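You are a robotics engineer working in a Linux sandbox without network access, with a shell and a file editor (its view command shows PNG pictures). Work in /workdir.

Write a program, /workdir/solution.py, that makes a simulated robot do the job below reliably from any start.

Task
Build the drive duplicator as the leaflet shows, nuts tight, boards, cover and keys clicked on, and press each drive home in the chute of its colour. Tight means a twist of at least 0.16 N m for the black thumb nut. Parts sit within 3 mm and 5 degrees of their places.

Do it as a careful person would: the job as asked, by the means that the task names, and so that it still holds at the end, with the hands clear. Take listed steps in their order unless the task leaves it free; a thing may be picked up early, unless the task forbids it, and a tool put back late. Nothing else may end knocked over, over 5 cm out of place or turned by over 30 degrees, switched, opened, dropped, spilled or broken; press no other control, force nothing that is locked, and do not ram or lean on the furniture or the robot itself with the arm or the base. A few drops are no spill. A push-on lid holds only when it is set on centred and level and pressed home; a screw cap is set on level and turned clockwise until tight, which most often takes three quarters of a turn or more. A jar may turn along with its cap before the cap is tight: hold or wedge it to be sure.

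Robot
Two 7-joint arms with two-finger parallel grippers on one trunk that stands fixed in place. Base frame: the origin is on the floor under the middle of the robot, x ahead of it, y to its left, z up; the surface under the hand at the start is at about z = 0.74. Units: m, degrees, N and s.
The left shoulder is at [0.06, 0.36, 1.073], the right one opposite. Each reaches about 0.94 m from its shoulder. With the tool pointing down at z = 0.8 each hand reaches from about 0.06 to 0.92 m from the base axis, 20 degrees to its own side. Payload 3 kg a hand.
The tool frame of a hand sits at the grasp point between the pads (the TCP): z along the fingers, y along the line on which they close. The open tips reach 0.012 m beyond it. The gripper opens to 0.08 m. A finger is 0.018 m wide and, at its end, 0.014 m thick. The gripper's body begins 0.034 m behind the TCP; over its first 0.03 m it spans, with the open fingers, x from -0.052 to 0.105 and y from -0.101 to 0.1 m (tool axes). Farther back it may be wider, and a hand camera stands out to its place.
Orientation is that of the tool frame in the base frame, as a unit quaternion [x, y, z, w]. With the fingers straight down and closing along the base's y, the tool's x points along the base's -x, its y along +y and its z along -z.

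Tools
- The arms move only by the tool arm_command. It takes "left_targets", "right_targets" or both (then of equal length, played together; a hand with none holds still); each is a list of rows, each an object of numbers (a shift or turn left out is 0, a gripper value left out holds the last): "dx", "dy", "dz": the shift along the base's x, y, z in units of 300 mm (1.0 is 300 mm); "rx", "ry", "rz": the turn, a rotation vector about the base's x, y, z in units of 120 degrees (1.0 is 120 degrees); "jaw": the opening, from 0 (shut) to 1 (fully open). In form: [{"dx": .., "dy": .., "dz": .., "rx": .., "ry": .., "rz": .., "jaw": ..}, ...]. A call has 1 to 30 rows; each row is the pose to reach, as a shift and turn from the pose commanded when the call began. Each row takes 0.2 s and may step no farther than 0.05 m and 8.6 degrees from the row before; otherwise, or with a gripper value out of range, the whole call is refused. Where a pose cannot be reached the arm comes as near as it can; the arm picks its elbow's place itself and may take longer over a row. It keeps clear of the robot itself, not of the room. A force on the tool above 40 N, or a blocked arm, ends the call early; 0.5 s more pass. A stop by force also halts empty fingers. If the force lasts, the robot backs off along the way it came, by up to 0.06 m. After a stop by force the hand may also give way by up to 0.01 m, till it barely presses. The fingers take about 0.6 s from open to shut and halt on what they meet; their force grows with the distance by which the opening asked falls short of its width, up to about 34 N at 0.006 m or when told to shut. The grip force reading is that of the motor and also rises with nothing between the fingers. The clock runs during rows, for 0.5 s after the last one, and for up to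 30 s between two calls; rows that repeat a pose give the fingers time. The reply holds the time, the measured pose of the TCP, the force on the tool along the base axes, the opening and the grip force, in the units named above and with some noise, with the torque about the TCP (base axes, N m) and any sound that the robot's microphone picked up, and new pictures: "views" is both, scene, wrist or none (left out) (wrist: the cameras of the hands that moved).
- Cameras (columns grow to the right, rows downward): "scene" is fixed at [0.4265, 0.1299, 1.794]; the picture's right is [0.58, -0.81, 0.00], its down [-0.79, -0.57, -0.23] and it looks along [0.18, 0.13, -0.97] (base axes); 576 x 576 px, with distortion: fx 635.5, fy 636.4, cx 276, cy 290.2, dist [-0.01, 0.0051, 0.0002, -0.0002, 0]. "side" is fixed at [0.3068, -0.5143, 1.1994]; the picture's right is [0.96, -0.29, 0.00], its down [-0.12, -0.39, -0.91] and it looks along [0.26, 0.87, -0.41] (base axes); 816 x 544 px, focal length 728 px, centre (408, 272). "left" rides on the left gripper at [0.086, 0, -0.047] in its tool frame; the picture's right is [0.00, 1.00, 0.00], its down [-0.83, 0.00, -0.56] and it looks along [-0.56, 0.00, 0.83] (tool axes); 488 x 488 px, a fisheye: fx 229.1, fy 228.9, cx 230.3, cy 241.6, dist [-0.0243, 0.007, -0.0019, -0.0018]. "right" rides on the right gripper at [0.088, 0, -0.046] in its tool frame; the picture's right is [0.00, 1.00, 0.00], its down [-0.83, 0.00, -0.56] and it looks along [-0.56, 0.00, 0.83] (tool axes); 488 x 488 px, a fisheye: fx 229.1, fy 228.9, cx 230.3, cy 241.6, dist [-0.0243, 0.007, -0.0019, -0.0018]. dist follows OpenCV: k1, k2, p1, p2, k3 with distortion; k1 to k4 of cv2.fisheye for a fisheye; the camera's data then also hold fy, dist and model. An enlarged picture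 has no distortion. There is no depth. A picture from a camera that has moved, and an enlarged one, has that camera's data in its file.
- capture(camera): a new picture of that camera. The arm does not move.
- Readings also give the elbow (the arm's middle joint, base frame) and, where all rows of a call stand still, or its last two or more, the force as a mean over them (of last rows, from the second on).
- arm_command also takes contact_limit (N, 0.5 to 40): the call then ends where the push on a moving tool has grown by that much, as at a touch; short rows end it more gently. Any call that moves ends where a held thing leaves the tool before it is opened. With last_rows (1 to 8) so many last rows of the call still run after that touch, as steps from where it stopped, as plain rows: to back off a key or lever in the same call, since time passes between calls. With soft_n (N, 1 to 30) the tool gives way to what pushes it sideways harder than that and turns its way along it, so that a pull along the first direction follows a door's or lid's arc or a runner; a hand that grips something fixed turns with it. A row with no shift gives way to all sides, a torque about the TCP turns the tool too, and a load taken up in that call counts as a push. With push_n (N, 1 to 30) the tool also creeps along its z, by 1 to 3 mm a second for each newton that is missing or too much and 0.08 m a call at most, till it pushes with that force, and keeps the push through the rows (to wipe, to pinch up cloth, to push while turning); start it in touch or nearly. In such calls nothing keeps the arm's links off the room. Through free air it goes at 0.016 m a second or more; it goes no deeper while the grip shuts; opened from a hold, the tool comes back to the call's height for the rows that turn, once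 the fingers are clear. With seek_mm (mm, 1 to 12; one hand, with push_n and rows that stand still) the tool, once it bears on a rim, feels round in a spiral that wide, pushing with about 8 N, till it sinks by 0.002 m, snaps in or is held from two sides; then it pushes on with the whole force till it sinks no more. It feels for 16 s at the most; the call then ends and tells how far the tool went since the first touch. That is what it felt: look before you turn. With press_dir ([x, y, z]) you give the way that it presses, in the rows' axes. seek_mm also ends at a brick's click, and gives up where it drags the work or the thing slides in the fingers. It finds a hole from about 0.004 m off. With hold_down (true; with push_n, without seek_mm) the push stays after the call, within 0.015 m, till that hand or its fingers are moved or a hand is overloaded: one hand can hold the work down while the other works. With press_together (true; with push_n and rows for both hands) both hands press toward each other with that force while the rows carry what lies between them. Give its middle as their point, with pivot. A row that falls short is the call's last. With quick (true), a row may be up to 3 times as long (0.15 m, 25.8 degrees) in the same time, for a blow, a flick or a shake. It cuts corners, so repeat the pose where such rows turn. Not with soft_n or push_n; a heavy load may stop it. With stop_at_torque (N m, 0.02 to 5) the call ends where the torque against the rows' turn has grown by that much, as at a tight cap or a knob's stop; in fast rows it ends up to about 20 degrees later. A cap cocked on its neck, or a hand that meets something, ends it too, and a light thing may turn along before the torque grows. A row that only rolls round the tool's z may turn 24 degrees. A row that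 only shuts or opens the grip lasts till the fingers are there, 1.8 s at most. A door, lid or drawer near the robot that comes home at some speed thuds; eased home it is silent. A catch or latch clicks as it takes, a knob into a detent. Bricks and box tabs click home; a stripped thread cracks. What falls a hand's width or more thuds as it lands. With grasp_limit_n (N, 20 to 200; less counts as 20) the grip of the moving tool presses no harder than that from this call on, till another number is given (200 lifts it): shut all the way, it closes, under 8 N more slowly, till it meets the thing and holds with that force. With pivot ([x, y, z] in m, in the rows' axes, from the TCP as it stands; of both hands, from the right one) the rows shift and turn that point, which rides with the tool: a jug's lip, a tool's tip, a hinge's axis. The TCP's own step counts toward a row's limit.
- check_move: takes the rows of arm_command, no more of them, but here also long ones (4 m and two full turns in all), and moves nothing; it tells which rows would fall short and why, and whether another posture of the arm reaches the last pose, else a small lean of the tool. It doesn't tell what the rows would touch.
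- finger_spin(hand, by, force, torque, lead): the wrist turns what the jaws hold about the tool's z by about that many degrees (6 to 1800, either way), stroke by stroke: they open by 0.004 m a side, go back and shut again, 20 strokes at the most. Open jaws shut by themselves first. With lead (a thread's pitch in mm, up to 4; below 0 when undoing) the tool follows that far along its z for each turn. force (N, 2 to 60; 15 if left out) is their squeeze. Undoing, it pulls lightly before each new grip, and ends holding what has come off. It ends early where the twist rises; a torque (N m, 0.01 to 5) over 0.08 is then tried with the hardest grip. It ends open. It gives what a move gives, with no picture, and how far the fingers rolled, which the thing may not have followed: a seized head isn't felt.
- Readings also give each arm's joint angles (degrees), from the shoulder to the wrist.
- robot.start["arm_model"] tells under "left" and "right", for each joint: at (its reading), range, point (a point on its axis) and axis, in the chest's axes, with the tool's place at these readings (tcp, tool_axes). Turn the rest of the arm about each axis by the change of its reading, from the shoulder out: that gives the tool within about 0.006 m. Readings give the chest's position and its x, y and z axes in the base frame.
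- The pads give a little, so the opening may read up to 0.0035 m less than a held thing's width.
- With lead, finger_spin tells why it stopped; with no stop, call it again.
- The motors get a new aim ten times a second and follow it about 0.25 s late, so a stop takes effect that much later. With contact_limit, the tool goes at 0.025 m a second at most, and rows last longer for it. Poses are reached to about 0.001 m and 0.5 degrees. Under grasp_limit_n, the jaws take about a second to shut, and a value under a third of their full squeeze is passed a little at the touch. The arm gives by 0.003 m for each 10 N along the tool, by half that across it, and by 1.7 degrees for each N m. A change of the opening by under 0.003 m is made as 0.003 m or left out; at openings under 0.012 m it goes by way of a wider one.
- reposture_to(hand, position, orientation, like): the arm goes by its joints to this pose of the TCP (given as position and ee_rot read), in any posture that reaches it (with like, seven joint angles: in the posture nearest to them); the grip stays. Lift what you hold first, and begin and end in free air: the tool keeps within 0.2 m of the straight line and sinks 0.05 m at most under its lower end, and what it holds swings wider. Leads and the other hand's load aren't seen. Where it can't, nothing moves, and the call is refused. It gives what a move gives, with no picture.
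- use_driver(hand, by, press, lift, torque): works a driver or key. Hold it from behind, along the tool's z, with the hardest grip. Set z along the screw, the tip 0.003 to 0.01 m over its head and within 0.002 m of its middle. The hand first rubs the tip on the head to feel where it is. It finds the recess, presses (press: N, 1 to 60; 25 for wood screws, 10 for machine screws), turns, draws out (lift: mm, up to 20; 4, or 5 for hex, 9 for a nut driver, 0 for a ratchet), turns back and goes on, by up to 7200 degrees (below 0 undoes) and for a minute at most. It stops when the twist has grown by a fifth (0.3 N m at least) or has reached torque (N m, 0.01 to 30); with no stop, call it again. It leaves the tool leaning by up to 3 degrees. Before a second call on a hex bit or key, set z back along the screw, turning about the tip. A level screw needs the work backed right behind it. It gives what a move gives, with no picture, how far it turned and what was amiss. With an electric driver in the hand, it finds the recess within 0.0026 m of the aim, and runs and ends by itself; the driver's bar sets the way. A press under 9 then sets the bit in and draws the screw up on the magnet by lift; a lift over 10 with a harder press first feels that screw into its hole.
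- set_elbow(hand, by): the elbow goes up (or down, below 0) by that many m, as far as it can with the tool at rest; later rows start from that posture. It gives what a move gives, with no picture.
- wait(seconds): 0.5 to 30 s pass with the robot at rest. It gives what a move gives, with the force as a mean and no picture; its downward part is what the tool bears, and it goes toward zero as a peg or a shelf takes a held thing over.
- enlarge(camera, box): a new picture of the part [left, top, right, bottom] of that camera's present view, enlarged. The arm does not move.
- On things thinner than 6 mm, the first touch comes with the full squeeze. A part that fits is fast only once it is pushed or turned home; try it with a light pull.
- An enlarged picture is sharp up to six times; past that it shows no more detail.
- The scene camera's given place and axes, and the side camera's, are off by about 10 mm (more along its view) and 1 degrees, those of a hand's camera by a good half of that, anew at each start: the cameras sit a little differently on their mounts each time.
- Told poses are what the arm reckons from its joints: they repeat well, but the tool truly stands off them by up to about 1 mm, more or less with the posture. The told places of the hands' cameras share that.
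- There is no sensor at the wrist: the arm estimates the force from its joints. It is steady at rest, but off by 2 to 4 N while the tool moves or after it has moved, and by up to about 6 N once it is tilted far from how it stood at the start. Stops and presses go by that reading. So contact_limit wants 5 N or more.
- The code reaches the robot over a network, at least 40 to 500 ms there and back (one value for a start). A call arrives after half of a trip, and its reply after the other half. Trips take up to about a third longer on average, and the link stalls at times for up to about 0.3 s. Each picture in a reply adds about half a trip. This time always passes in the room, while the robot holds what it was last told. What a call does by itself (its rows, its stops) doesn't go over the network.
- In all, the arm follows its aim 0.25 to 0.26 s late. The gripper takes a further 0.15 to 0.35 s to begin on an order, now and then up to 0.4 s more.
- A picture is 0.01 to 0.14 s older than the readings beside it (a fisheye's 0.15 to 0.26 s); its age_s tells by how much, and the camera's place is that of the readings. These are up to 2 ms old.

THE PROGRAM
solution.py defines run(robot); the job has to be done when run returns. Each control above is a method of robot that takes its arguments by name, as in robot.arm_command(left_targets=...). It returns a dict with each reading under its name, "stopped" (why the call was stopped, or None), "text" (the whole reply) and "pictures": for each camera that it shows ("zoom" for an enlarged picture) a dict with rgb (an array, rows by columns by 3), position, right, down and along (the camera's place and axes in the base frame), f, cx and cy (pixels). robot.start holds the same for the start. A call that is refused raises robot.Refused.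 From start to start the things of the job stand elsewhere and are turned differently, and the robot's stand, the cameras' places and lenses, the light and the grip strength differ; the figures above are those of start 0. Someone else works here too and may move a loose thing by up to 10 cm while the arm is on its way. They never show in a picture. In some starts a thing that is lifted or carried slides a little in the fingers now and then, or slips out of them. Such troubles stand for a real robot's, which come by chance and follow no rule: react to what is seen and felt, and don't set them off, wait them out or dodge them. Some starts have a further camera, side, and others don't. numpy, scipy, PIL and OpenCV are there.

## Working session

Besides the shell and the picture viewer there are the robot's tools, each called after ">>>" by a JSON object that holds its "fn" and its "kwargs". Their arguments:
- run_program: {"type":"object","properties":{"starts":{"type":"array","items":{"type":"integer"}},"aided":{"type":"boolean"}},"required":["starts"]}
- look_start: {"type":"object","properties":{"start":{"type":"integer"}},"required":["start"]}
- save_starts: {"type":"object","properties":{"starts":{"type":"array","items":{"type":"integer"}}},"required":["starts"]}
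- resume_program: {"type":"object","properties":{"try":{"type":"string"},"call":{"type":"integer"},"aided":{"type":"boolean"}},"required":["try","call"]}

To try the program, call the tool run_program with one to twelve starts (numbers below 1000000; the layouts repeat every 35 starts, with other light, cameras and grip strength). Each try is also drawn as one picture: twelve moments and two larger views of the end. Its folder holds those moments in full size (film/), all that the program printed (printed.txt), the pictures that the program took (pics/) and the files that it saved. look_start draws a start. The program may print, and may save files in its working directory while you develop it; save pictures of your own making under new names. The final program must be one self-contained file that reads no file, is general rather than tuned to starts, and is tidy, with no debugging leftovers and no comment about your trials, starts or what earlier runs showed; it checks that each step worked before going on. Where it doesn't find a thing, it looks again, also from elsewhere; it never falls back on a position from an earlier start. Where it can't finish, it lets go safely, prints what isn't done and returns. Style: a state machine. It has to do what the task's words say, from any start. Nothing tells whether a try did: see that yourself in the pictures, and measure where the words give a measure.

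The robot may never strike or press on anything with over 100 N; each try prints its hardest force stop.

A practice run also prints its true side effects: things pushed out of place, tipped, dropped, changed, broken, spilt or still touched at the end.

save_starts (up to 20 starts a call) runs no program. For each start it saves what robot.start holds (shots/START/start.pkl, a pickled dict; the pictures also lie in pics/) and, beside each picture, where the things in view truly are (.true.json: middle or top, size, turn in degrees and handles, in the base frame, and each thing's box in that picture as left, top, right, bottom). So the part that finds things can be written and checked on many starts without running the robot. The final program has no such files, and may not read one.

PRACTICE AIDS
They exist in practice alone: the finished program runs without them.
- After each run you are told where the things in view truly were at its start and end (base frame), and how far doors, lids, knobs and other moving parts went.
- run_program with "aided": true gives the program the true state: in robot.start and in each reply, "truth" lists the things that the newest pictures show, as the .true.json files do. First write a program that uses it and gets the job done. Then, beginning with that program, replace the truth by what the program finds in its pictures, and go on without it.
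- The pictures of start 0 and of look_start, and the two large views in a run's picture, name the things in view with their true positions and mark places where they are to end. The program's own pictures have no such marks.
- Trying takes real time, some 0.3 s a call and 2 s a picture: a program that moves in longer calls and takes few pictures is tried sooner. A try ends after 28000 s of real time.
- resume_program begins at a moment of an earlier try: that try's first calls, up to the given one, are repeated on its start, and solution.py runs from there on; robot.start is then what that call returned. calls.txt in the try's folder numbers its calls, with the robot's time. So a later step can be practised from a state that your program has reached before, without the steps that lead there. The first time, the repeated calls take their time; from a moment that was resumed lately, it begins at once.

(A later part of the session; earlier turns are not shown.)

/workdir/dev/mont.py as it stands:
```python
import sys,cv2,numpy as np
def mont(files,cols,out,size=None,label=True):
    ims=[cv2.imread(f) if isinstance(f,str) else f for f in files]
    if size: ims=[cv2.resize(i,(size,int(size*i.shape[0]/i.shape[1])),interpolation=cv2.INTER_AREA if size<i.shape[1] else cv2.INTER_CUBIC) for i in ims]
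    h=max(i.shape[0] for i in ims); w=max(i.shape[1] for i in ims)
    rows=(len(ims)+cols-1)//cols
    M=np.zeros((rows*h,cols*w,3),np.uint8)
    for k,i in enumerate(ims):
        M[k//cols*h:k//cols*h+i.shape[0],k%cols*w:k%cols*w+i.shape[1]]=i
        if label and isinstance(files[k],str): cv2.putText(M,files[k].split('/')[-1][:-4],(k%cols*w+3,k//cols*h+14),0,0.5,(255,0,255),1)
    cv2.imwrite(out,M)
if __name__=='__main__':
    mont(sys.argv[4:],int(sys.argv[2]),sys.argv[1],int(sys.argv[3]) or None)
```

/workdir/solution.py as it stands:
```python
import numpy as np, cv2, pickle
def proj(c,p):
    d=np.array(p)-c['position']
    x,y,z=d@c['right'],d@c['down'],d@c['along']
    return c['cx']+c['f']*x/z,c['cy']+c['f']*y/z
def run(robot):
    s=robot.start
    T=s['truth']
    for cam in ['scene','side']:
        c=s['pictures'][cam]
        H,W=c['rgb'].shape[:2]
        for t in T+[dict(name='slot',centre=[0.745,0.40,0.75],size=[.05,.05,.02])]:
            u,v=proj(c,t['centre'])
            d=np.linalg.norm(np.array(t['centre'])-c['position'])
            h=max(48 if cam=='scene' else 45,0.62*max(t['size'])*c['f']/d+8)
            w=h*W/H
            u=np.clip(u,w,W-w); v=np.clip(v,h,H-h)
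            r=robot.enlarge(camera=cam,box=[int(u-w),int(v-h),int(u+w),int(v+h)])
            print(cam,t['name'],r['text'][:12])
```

View /workdir/v/a.png

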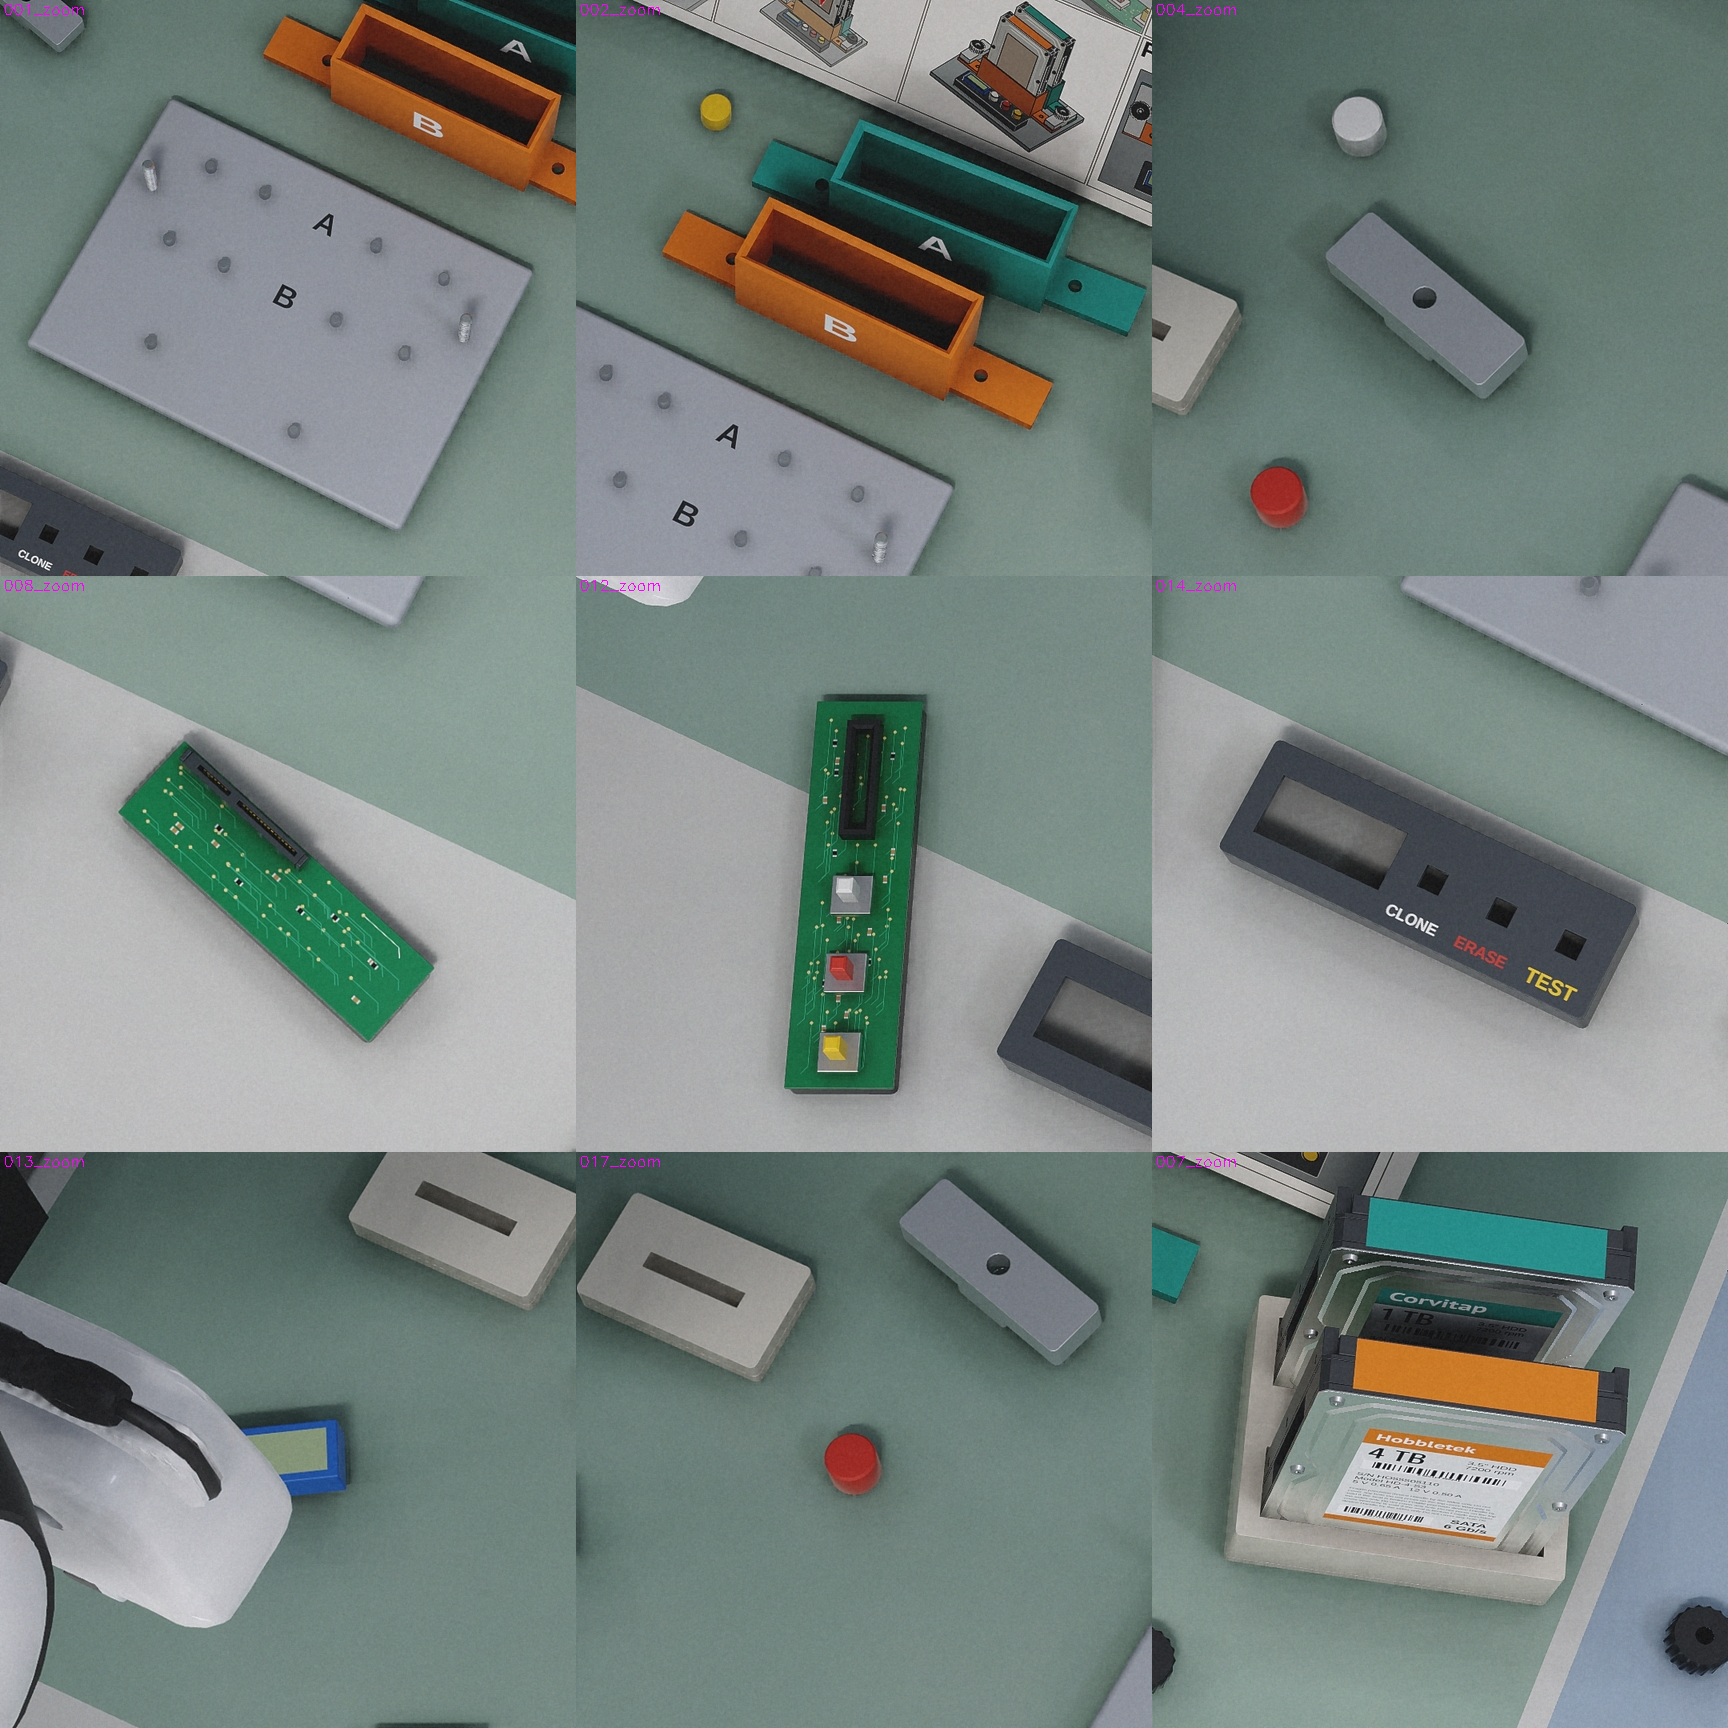

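View /workdir/v/b.png

```text
The path /workdir/v/b.png does not exist. Please provide a valid path.
```

```bash
cd /workdir; P=runs/004_start1/pics; ls $P | grep png | tail -5;  python3 dev/mont.py v/b.png 2 816 $P/018_zoom.png $P/021_zoom.png $P/025_zoom.png $P/029_zoom.png $P/030_zoom.png $P/024_zoom.png
```

```text
032_zoom.png
033_zoom.png
034_zoom.png
035_zoom.png
036_zoom.png
```

View /workdir/v/b.png

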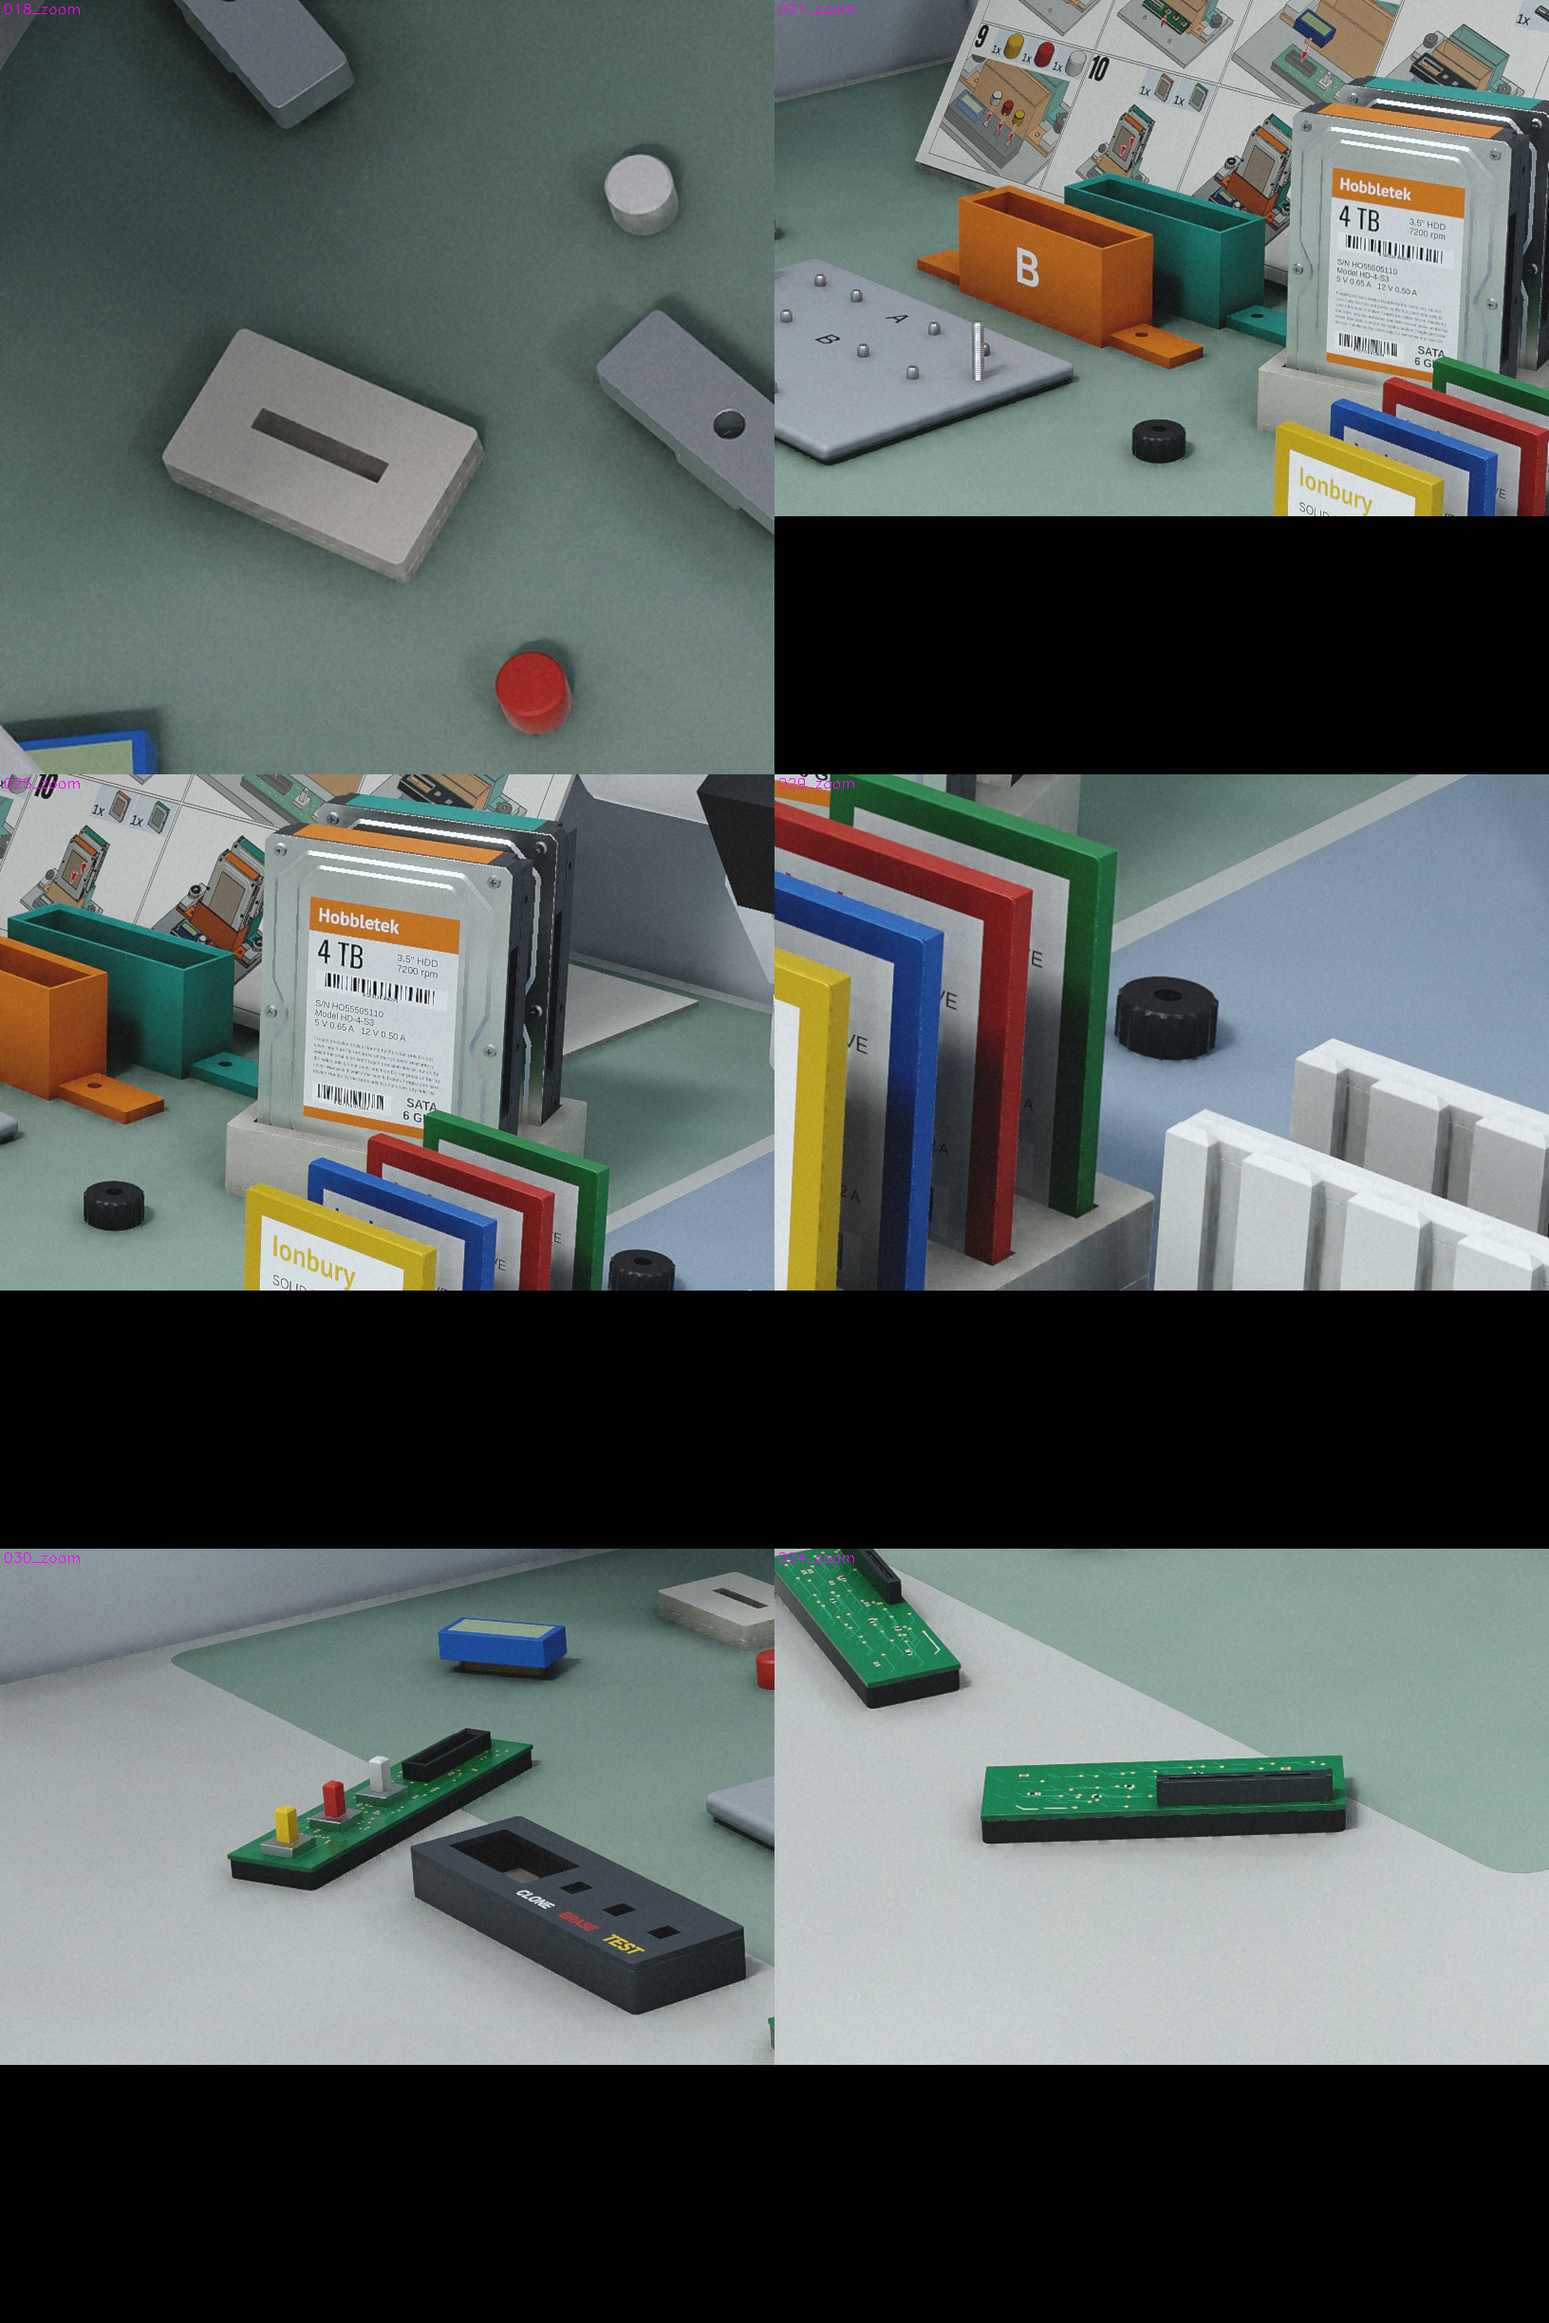

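```bash
mkdir -p /workdir/src; cd /workdir; df -h . | tail -1
cat > src/a_core.py <<'E'
import math

import cv2
import numpy as np
from scipy.spatial.transform import Rotation

MM = 0.001
HANDS = ("left", "right")
UP = np.array([0.0, 0.0, 1.0])


# ---------------------------------------------------------------- poses

def pose(p=(0, 0, 0), R=None):
    T = np.eye(4)
    T[:3, 3] = p
    if R is not None:
        T[:3, :3] = R
    return T


def rot(v):
    return cv2.Rodrigues(np.asarray(v, float))[0]


def rot_x(deg):
    return rot([math.radians(deg), 0, 0])


def rot_y(deg):
    return rot([0, math.radians(deg), 0])


def rot_z(deg):
    return rot([0, 0, math.radians(deg)])


def rotvec(R):
    return Rotation.from_matrix(R[:3, :3]).as_rotvec()


def inv(T):
    return pose(-T[:3, :3].T @ T[:3, 3], T[:3, :3].T)


def apply(T, points):
    return np.asarray(points, float) @ T[:3, :3].T + T[:3, 3]


def shifted(T, d):
    return pose(T[:3, 3] + d, T[:3, :3])


def yaw_of(T):
    return math.degrees(math.atan2(T[1, 0] - T[0, 1], T[0, 0] + T[1, 1]))


def wrap(deg):
    return (deg + 180) % 360 - 180


def unit(v):
    return v / (np.linalg.norm(v, axis=-1, keepdims=True) + 1e-12)


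def angle_between(A, B):
    return math.degrees(np.linalg.norm(rotvec(A[:3, :3].T @ B[:3, :3])))


def blend(A, B, s):
    turn = rotvec(B[:3, :3] @ A[:3, :3].T)
    return pose(A[:3, 3] + s * (B[:3, 3] - A[:3, 3]), rot(s * turn) @ A[:3, :3])


DOWN = np.diag([-1.0, 1.0, -1.0])


def tool_down(yaw, pitch=0.0):
    """Fingers down, turned by yaw; a positive pitch swings the tips away from the camera's side."""
    return rot_z(yaw) @ rot_y(-pitch) @ DOWN


# ---------------------------------------------------------------- pictures

class View:
    """A picture with its camera. T is the camera's pose in the base frame."""

    def __init__(self, picture):
        self.rgb = np.ascontiguousarray(picture["rgb"])
        axes = np.array([picture["right"], picture["down"], picture["along"]], float).T
        u, _, vt = np.linalg.svd(axes)
        self.told = pose(picture["position"], u @ vt)
        self.T = self.told.copy()
        self.f = np.array([picture["f"], picture.get("fy", picture["f"])], float)
        self.c = np.array([picture["cx"], picture["cy"]], float)
        self.model = picture.get("model")
        self.dist = np.array(picture["dist"], float) if self.model else None
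        self.size = np.array(self.rgb.shape[1::-1])

    def pixels(self, q):
        """Pixels of points that are given in the camera's frame."""
        q = np.asarray(q, float)
        if self.model == "fisheye":
            r = np.hypot(q[..., 0], q[..., 1]) + 1e-12
            t = np.arctan2(r, q[..., 2])
            k = self.dist
            s = t * t
            xy = q[..., :2] * (t * (1 + s * (k[0] + s * (k[1] + s * (k[2] + s * k[3])))) / r)[..., None]
        else:
            xy = q[..., :2] / np.maximum(q[..., 2:], 1e-6)
            if self.model:
                k1, k2, p1, p2, k3 = self.dist
                x, y = xy[..., 0], xy[..., 1]
                s = np.minimum(x * x + y * y, 4.0)
                g = 1 + s * (k1 + s * (k2 + s * k3))
                xy = np.stack([x * g + 2 * p1 * x * y + p2 * (s + 2 * x * x),
                               y * g + p1 * (s + 2 * y * y) + 2 * p2 * x * y], -1)
        return xy * self.f + self.c

    def project(self, points):
        return self.pixels((np.asarray(points, float) - self.T[:3, 3]) @ self.T[:3, :3])

    def rays(self, uv):
        """Directions in the base frame along which these pixels look."""
        xy = (np.asarray(uv, float) - self.c) / self.f
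        if self.model == "fisheye":
            r = np.linalg.norm(xy, axis=-1, keepdims=True) + 1e-12
            t, k = r.copy(), self.dist
            for _ in range(8):
                s = t * t
                t = r / (1 + s * (k[0] + s * (k[1] + s * (k[2] + s * k[3]))))
            q = np.concatenate([xy / r * np.sin(t), np.cos(t)], -1)
        else:
            q = np.concatenate([xy, np.ones_like(xy[..., :1])], -1)
            for _ in range(4 if self.model else 0):
                q[..., :2] += xy - (self.pixels(q) - self.c) / self.f
        return unit(q) @ self.T[:3, :3].T

    def on_plane(self, uv, z):
        d = self.rays(uv)
        return self.T[:3, 3] + d * ((z - self.T[2, 3]) / d[..., 2])[..., None]

    def inside(self, uv, margin=2):
        return np.all((uv >= margin) & (uv <= self.size - 1 - margin), -1)
E
cat > dev/exp_lib.py <<'E'

import pickle, time
class Dev:
    def __init__(s, robot):
        s.r=robot; s.last=dict(robot.start); s.log=[]; s.t0=time.time()
        s.cmd={h:s.pose(h) for h in HANDS}
        s.lens={c:View(p) for c,p in robot.start.get('pictures',{}).items()}
        s.n=0
    def pose(s,h):
        return pose(s.last[h+'_position'],Rotation.from_quat(s.last[h+'_ee_rot']).as_matrix())
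    def upd(s,r):
        s.last.update({k:v for k,v in r.items()}); return r
    def go(s,h,*Ts,jaw=None,step=0.04,ang=8.0,hold=0,show=False,**kw):
        way=[];A=s.cmd[h]
        for T in Ts:
            n=max(1,math.ceil(np.linalg.norm(T[:3,3]-A[:3,3])/step-1e-6),math.ceil(angle_between(A,T)/ang-1e-6))
            way+=[blend(A,T,(i+1)/n) for i in range(n)];A=T
        way+=[way[-1]]*hold
        while way:
            part,way=way[:30],way[30:]
            A=s.cmd[h];rows=[]
            for T in part:
                d=(T[:3,3]-A[:3,3])/0.3;v=np.degrees(rotvec(T[:3,:3]@A[:3,:3].T))/120
                row=dict(zip(['dx','dy','dz','rx','ry','rz'],map(float,[*d,*v])))
                if jaw is not None: row['jaw']=float(jaw/0.08)
                rows.append(row)
            r=s.upd(s.r.arm_command(**{h+'_targets':rows},**kw))
            s.cmd[h]=part[-1]
            e=s.pose(h)[:3,3]-s.cmd[h][:3,3]
            if show or r['stopped'] or np.linalg.norm(e)>0.003:
                print('go',h,'t=%.1f'%r['clock'],'stopped',r['stopped'],'p',np.round(s.pose(h)[:3,3]*1000,1),'err',np.round(e*1000,1),'%.2f'%angle_between(s.pose(h),s.cmd[h]),'F',r[h+'_ft_force'],'M',r[h+'_moment'],'w',r[h+'_grip_width'],r[h+'_gripper_force'],s.extra(r))
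            if r['stopped'] or np.linalg.norm(e)>0.003 or 'push_n' in kw or 'soft_n' in kw:
                s.cmd[h]=s.pose(h); break
        return r
    def extra(s,r):
        return ' | '.join(l for l in r['text'].split('\n') if not l.startswith(('left_','right_','chest','clock')))
    def keep(s,tag,cam,pic,r):
        rec=dict(tag=tag,cam=cam,pic=pic,tool={h:s.pose(h) for h in HANDS},w={h:s.last[h+'_grip_width'] for h in HANDS},q={h:s.last[h+'_joint angles'] for h in HANDS},truth=r.get('truth'))
        pickle.dump(rec,open('p%03d_%s.pkl'%(s.n,tag),'wb')); s.n+=1
        return View(pic)
    def snap(s,tag,cam):
        r=s.r.capture(camera=cam); return s.keep(tag,cam,r['pictures'][cam],r)
    def zoom(s,tag,cam,centre,radius):
        L=s.lens[cam]
        if cam in HANDS:
            m=inv(pose(s.r.start[cam+'_position'],Rotation.from_quat(s.r.start[cam+'_ee_rot']).as_matrix()))@L.told
            L.T=s.pose(cam)@m
        u=L.project(centre);h=radius*L.f[0]/np.linalg.norm(centre-L.T[:3,3]);w=h*L.size[0]/L.size[1]
        u=np.clip(u,[w,h],L.size-[w,h])
        r=s.r.enlarge(camera=cam,box=[int(u[0]-w),int(u[1]-h),int(u[0]+w),int(u[1]+h)])
        return s.keep(tag,cam,r['pictures']['zoom'],r)
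    def find(s,name,k=0):
        t=[t for t in s.r.start['truth'] if t['name']==name][k]
        return pose([*t['centre'][:2],0.74],rot_z(t['yaw']))
def look_pose(target,yaw,pitch,dist,down=0.0):
    """tool pose whose camera looks at target from dist"""
    R=tool_down(yaw,pitch); a=np.array([-0.5618,0,0.8273]);d=np.array([-0.8273,0,-0.5618])
    a=a*math.cos(math.radians(down))+d*math.sin(math.radians(down))
    return pose(np.array(target)-R@(np.array([0.087,0,-0.047])+a*dist),R)
E
cat > dev/build.py <<'E'
import sys,glob
parts=sorted(glob.glob('/workdir/src/*.py'))
if len(sys.argv)>1 and sys.argv[1].endswith('.py'):
    parts=[p for p in parts if not p.split('/')[-1].startswith('z')]+['/workdir/dev/exp_lib.py']+sys.argv[1:]
open('/workdir/solution.py','w').write('\n\n'.join(open(p).read().strip('\n')+'\n' for p in parts))
E
cat > dev/e1.py <<'E'
def run(robot):
    d=Dev(robot); h='left'
    B=d.find('duplicator base')
    r=d.go(h,pose([0.55,0.2,0.95],tool_down(0)),show=True)
    print(r['text']); print(r.keys()); print('real',time.time()-d.t0)
    for i in range(3):
        r=d.upd(robot.wait(seconds=0.5)); print(r['left_position'],r['left_ee_rot'],r['left_ft_force'])
    r=robot.capture(camera='left'); print(r['text'],r.keys())
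    for w in [0.08,0.04,0.015,0.0]:
        d.go(h,d.cmd[h],jaw=w,show=True)
        d.snap('fing',h)
        d.zoom('fingz',h,apply(d.pose(h),[0,0,-0.01]),0.022+w/2)
    d.zoom('handside','side',apply(d.pose(h),[0.02,0,-0.05]),0.12)
    d.zoom('handside','side',apply(d.pose(h),[0.0,0,-0.02]),0.05)
    d.go(h,d.cmd[h],jaw=0.08)
    c=apply(B,[0,0,0.01])
    for yaw,pitch,dist in [(0,0,0.25),(0,-25,0.25),(50,0,0.25),(80,-25,0.25),(-45,15,0.25),(-90,0,0.25),(-90,-30,0.25),(-135,0,0.3),(-180,-20,0.25),(-90,-10,0.3)]:
        T=look_pose(c,yaw,pitch,dist)
        d.go(h,T,show=True)
        d.zoom('base',h,c,0.12)
        for p in [[-0.06,0.03,0.01],[0.06,0.03,0.01],[0,-0.04,0.01]]:
            d.zoom('basez',h,apply(B,p),0.055)
        d.snap('basef',h)
        print('real',time.time()-d.t0)
E
python3 dev/build.py dev/e1.py
```

```text
/dev/vda        252G  1.7G   80G   2% /
```

>>> {"fn": "run_program", "kwargs": {"starts": [1], "aided": true}}

```text
start 1: the program ran to its end; ended at 57 s after 80 calls; force stops 0; side effects: none; picture: runs/005_start1/film.png
truly, at the start (base frame, m): duplicator base middle [0.68, 0.134, 0.759], turned -92.0 degrees; orange drive chute middle [0.81, 0.105, 0.766], turned -92.0 degrees; teal drive chute middle [0.868, 0.083, 0.766], turned -89.0 degrees; clamp bar middle [0.775, 0.327, 0.747], turned 164.0 degrees; clamp bar middle [0.824, 0.479, 0.747], turned -25.0 degrees; connector board middle [0.518, -0.105, 0.747], turned 140.0 degrees; target drive middle [0.809, -0.122, 0.817], turned -73.0 degrees; connector board middle [0.524, 0.032, 0.747], turned -107.0 degrees; source drive middle [0.858, -0.107, 0.817], turned -73.0 degrees; black thumb nut middle [0.719, -0.058, 0.746], turned -22.0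 degrees; black thumb nut middle [0.814, -0.241, 0.746], turned 39.0 degrees; switch board middle [0.535, 0.313, 0.751], turned -155.0 degrees; display module middle [0.64, 0.418, 0.748], turned -58.0 degrees; switch cover middle [0.527, 0.185, 0.748], turned -90.0 degrees; white key cap middle [0.821, 0.375, 0.746], turned 112.0 degrees; red key cap middle [0.704, 0.338, 0.746], turned -166.0 degrees
truly, at the end (base frame, m): duplicator base middle [0.68, 0.134, 0.759], turned -92.0 degrees; orange drive chute middle [0.81, 0.105, 0.766], turned -92.0 degrees; teal drive chute middle [0.868, 0.083, 0.766], turned -89.0 degrees; clamp bar middle [0.775, 0.327, 0.747], turned 164.0 degrees; clamp bar middle [0.824, 0.479, 0.747], turned -25.0 degrees; connector board middle [0.518, -0.105, 0.747], turned 140.0 degrees; target drive middle [0.809, -0.122, 0.817], turned -73.0 degrees; connector board middle [0.524, 0.032, 0.747], turned -107.0 degrees; source drive middle [0.858, -0.107, 0.817], turned -73.0 degrees; black thumb nut middle [0.719, -0.058, 0.746], turned -22.0 degrees; black thumb nut middle [0.814, -0.241, 0.746], turned 39.0 degrees; switch board middle [0.535, 0.313, 0.751], turned -155.0 degrees; display module middle [0.64, 0.418, 0.748], turned -58.0 degrees; switch cover middle [0.527, 0.185, 0.748], turned -90.0 degrees; white key cap middle [0.821, 0.375, 0.746], turned 112.0 degrees; red key cap middle [0.704, 0.338, 0.746], turned -166.0 degrees
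0.8, 0.0, -1.6] M [-0.11, -0.02, -0.07] w 0.0149 0.1 left joints allow a turn about the tool's z of: [230.0, -100.0]
go left t=12.8 stopped None p [550.  199.7 949.8] err [ 0.  -0.3 -0.2] 0.11 F [1.0, 0.0, -1.5] M [-0.1, 0.01, -0.07] w 0.0 26.0 left joints allow a turn about the tool's z of: [230.0, -100.0]
go left t=17.6 stopped None p [627.1 134.  909.8] err [ 0.5  0.  -0. ] 0.28 F [-1.7, -0.9, -1.4] M [-0.02, -0.36, -0.16] w 0.0799 0.0 left joints allow a turn about the tool's z of: [260.0, -100.0]
real 13.863242387771606
go left t=21.0 stopped None p [698.7 133.2 918.1] err [-0.4 -0.8  0.7] 0.49 F [-1.0, -1.0, -2.4] M [0.08, 0.02, -0.1] w 0.0799 0.0 left joints allow a turn about the tool's z of: [240.0, -110.0]
real 17.062918663024902
go left t=24.9 stopped None p [646.   93.3 909.5] err [ 0.4  0.2 -0.3] 0.17 F [0.9, -1.4, -0.6] M [0.15, -0.07, -0.1] w 0.0799 0.1 left joints allow a turn about the tool's z of: [310.0, -50.0]
real 20.421363353729248
go left t=28.5 stopped None p [683.4 152.1 917.3] err [ 0.1 -0.7 -0.1] 0.33 F [-1.5, -2.6, -1.2] M [0.05, -0.36, -0.07] w 0.0799 0.0 left joints allow a turn about the tool's z of: [330.0, -50.0]
real 23.71141242980957
go left t=34.5 stopped None p [614.1 199.5 889.9] err [-0.1 -0.3 -0.6] 0.37 F [0.8, -2.1, -0.3] M [0.32, -0.19, -0.15] w 0.0799 0.1 left joints allow a turn about the tool's z of: [220.0, -170.0]
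real 28.35004425048828
go left t=38.3 stopped None p [679.4 187.5 909.5] err [-0.6  0.  -0.3] 0.20 F [-0.5, -0.8, -0.6] M [0.14, -0.2, -0.21] w 0.0799 0.0 left joints allow a turn about the tool's z of: [160.0, -220.0]
real 31.898666381835938
go left t=41.8 stopped None p [680.  100.3 915.4] err [ 0.  -0.1  0.3] 0.36 F [-0.1, -0.4, -2.0] M [0.12, -0.06, -0.32] w 0.0799 0.1 left joints allow a turn about the tool's z of: [170.0, -170.0]
real 35.078659534454346
go left t=45.8 stopped None p [738.1 192.  951.2] err [0.4 0.3 0. ] 0.24 F [-0.9, -1.0, -0.2] M [0.11, -0.2, -0.02] w 0.0799 0.0 left joints allow a turn about the tool's z of: [110.0, -250.0]
real 38.5501492023468
go left t=49.7 stopped None p [675.2 133.5 918.5] err [-0.4 -0.5  0. ] 0.41 F [1.7, -0.3, 0.4] M [0.04, -0.08, -0.11] w 0.0799 0.1 left joints allow a turn about the tool's z of: [90.0, -310.0]
real 41.831578731536865
go left t=54.7 stopped None p [680.4 179.1 961.7] err [ 0.4 -0.3 -0.6] 0.18 F [0.4, -1.1, -0.3] M [0.03, -0.05, -0.17] w 0.0799 0.1 left joints allow a turn about the tool's z of: [160.0, -190.0]
real 45.454997301101685
```

```bash
cd /workdir; head -32 runs/005_start1/printed.txt | cut -c1-400; ls runs/005_start1 | head -20
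cat > dev/ld.py <<'E'
import sys,glob,pickle
sys.path.insert(0,'/workdir/dev')
for _p in sorted(glob.glob('/workdir/src/*.py')):
    if not _p.split('/')[-1].startswith('z'): exec(compile(open(_p).read(),_p,'exec'))
from mont import mont
np.set_printoptions(precision=3,suppress=True,linewidth=170)
def recs(run,pat='*'):
    out=[]
    for f in sorted(glob.glob(f'/workdir/runs/{int(run):03d}_*/p[0-9]*_{pat}.pkl')):
        r=pickle.load(open(f,'rb')); r['v']=View(r['pic']); r['n']=int(f.split('/')[-1][1:].split('_')[0]); out.append(r)
    return out
def bgr(v): return np.ascontiguousarray((v.rgb if hasattr(v,'rgb') else v)[...,::-1])
def lab(im,t):
    im=im.copy(); cv2.putText(im,str(t),(3,14),0,0.5,(255,0,255),1); return im
E
python3 - <<'E'
exec(open('/workdir/dev/ld.py').read())
R=recs(5)
for r in R[:15]: print(r['n'],r['tag'],r['v'].f,r['v'].c,r['pic']['age_s'])
mont([lab(bgr(R[i]['v']),i) for i in (0,1,3,5,7,10)],3,'v/a.png')
mont([lab(bgr(R[i]['v']),i) for i in (8,9)],2,'v/b.png')
E
```

```text
go left t=1.7 stopped None p [549.6 199.2 949.9] err [-0.4 -0.8 -0.1] 0.16 F [0.7, 0.1, -1.2] M [-0.11, 0.04, -0.01] w 0.0799 0.1 left joints allow a turn about the tool's z of: [230.0, -100.0]
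clock: 1.7
left_position: [0.5496, 0.1992, 0.9499]
left_ee_rot: [-0.001, 1.0, 0.001, 0.0]
left_ft_force: [0.7, 0.1, -1.2]
left_moment: [-0.11, 0.04, -0.01]
left_grip_width: 0.0799
left_gripper_force: 0.1
left_joint angles: [6.2, 4.4, 12.0, 132.8, -1.5, 43.0, 19.4]
left_elbow: [0.1619, 0.332, 1.3819]
right_position: [0.4242, -0.5688, 1.0201]
right_ee_rot: [-0.001, 1.0, -0.001, 0.001]
right_ft_force: [-0.2, 1.4, 0.9]
right_moment: [-0.14, -0.03, 0.0]
right_grip_width: 0.0799
right_gripper_force: 0.0
right_joint angles: [-26.8, -18.4, -3.0, 146.5, -1.2, 51.8, -28.9]
right_elbow: [0.0387, -0.3539, 1.3992]
left joints allow a turn about the tool's z of: [230.0, -100.0]
chest position: [0.0, 0.0001, 1.073]
chest axes: [[1.0, 0.0, 0.0001], [0.0, 1.0, -0.0002], [-0.0001, 0.0002, 1.0]]
dict_keys(['stopped', 'text', 'clock', 'left_position', 'left_ee_rot', 'left_ft_force', 'left_moment', 'left_grip_width', 'left_gripper_force', 'left_joint angles', 'left_elbow', 'right_position', 'right_ee_rot', 'right_ft_force', 'right_moment', 'right_grip_width', 'right_gripper_force', 'right_joint angles', 'right_elbow', "left joints allow a turn about the tool's z of", 'chest position', 'ches
real 0.7103896141052246
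[0.5499, 0.1997, 0.9501] [-0.001, 1.0, -0.001, 0.0] [1.1, 0.0, -1.2]
[0.5499, 0.1997, 0.9501] [-0.001, 1.0, 0.0, 0.0] [0.8, 0.2, -1.5]
[0.5499, 0.1997, 0.9501] [-0.001, 1.0, 0.0, 0.0] [0.8, 0.2, -1.6]
taken dict_keys(['stopped', 'text', 'taken', 'truth', 'pictures'])
go left t=6.7 stopped None p [549.9 199.7 950.1] err [-0.1 -0.3  0.1] 0.11 F [1.0, 0.1, -1.5] M [-0.11, 0.0, -0.07] w 0.0799 0.2 left joints allow a turn about the tool's z of: [230.0, -100.0]
go left t=8.7 stopped None p [549.9 199.7 950.1] err [-0.1 -0.3  0.1] 0.11 F [0.9, 0.1, -1.2] M [-0.1, -0.01, -0.08] w 0.0401 0.1 left joints allow a turn about the tool's z of: [230.0, -100.0]
go left t=10.8 stopped None p [550.  199.8 949.8] err [ 0.  -0.2 -0.2] 0.11 F [0.8, 0.0, -1.6] M [-0.11, -0.02, -0.07] w 0.0149 0.1 left joints allow a turn about the tool's z of: [230.0, -100.0]
go left t=12.8 stopped None p [550.  199.7 949.8] err [ 0.  -0.3 -0.2] 0.11 F [1.0, 0.0, -1.5] M [-0.1, 0.01, -0.07] w 0.0 26.0 left joints allow a turn about the tool's z of: [230.0, -100.0]
go left t=17.6 stopped None p [627.1 134.  909.8] err [ 0.5  0.  -0. ] 0.28 F [-1.7, -0.9, -1.4] M [-0.02, -0.36, -0.16] w 0.0799 0.0 left joints allow a turn about the tool's z of: [260.0, -100.0]
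calls.txt
film
film.png
p000_fing.pkl
p001_fingz.pkl
p002_fing.pkl
p003_fingz.pkl
p004_fing.pkl
p005_fingz.pkl
p006_fing.pkl
p007_fingz.pkl
p008_handside.pkl
p009_handside.pkl
p010_base.pkl
p011_basez.pkl
p012_basez.pkl
p013_basez.pkl
p014_basef.pkl
p015_base.pkl
p016_basez.pkl
0 fing [229.1 228.9] [230.3 241.6] 0.232
1 fingz [113.8 113.8] [243.8 243.8] 0.226
2 fing [229.1 228.9] [230.3 241.6] 0.252
3 fingz [113.8 113.8] [243.8 243.8] 0.252
4 fing [229.1 228.9] [230.3 241.6] 0.224
5 fingz [462.9 462.9] [ 238.1 -114.5] 0.241
6 fing [229.1 228.9] [230.3 241.6] 0.234
7 fingz [667.3 667.3] [ 236.8 -225.7] 0.227
8 handside [2540.9 2540.9] [1091.4  567.8] 0.056
9 handside [6159.7 6159.7] [1953.5  836.6] 0.063
10 base [417.9 417.9] [243.4 246.7] 0.253
11 basez [1096.1 1096.1] [-18.1 128.9] 0.247
12 basez [1094.7 1094.7] [513.4 145. ] 0.25
13 basez [937.7 937.7] [235.9 399.8] 0.241
14 basef [229.1 228.9] [230.3 241.6] 0.248
```

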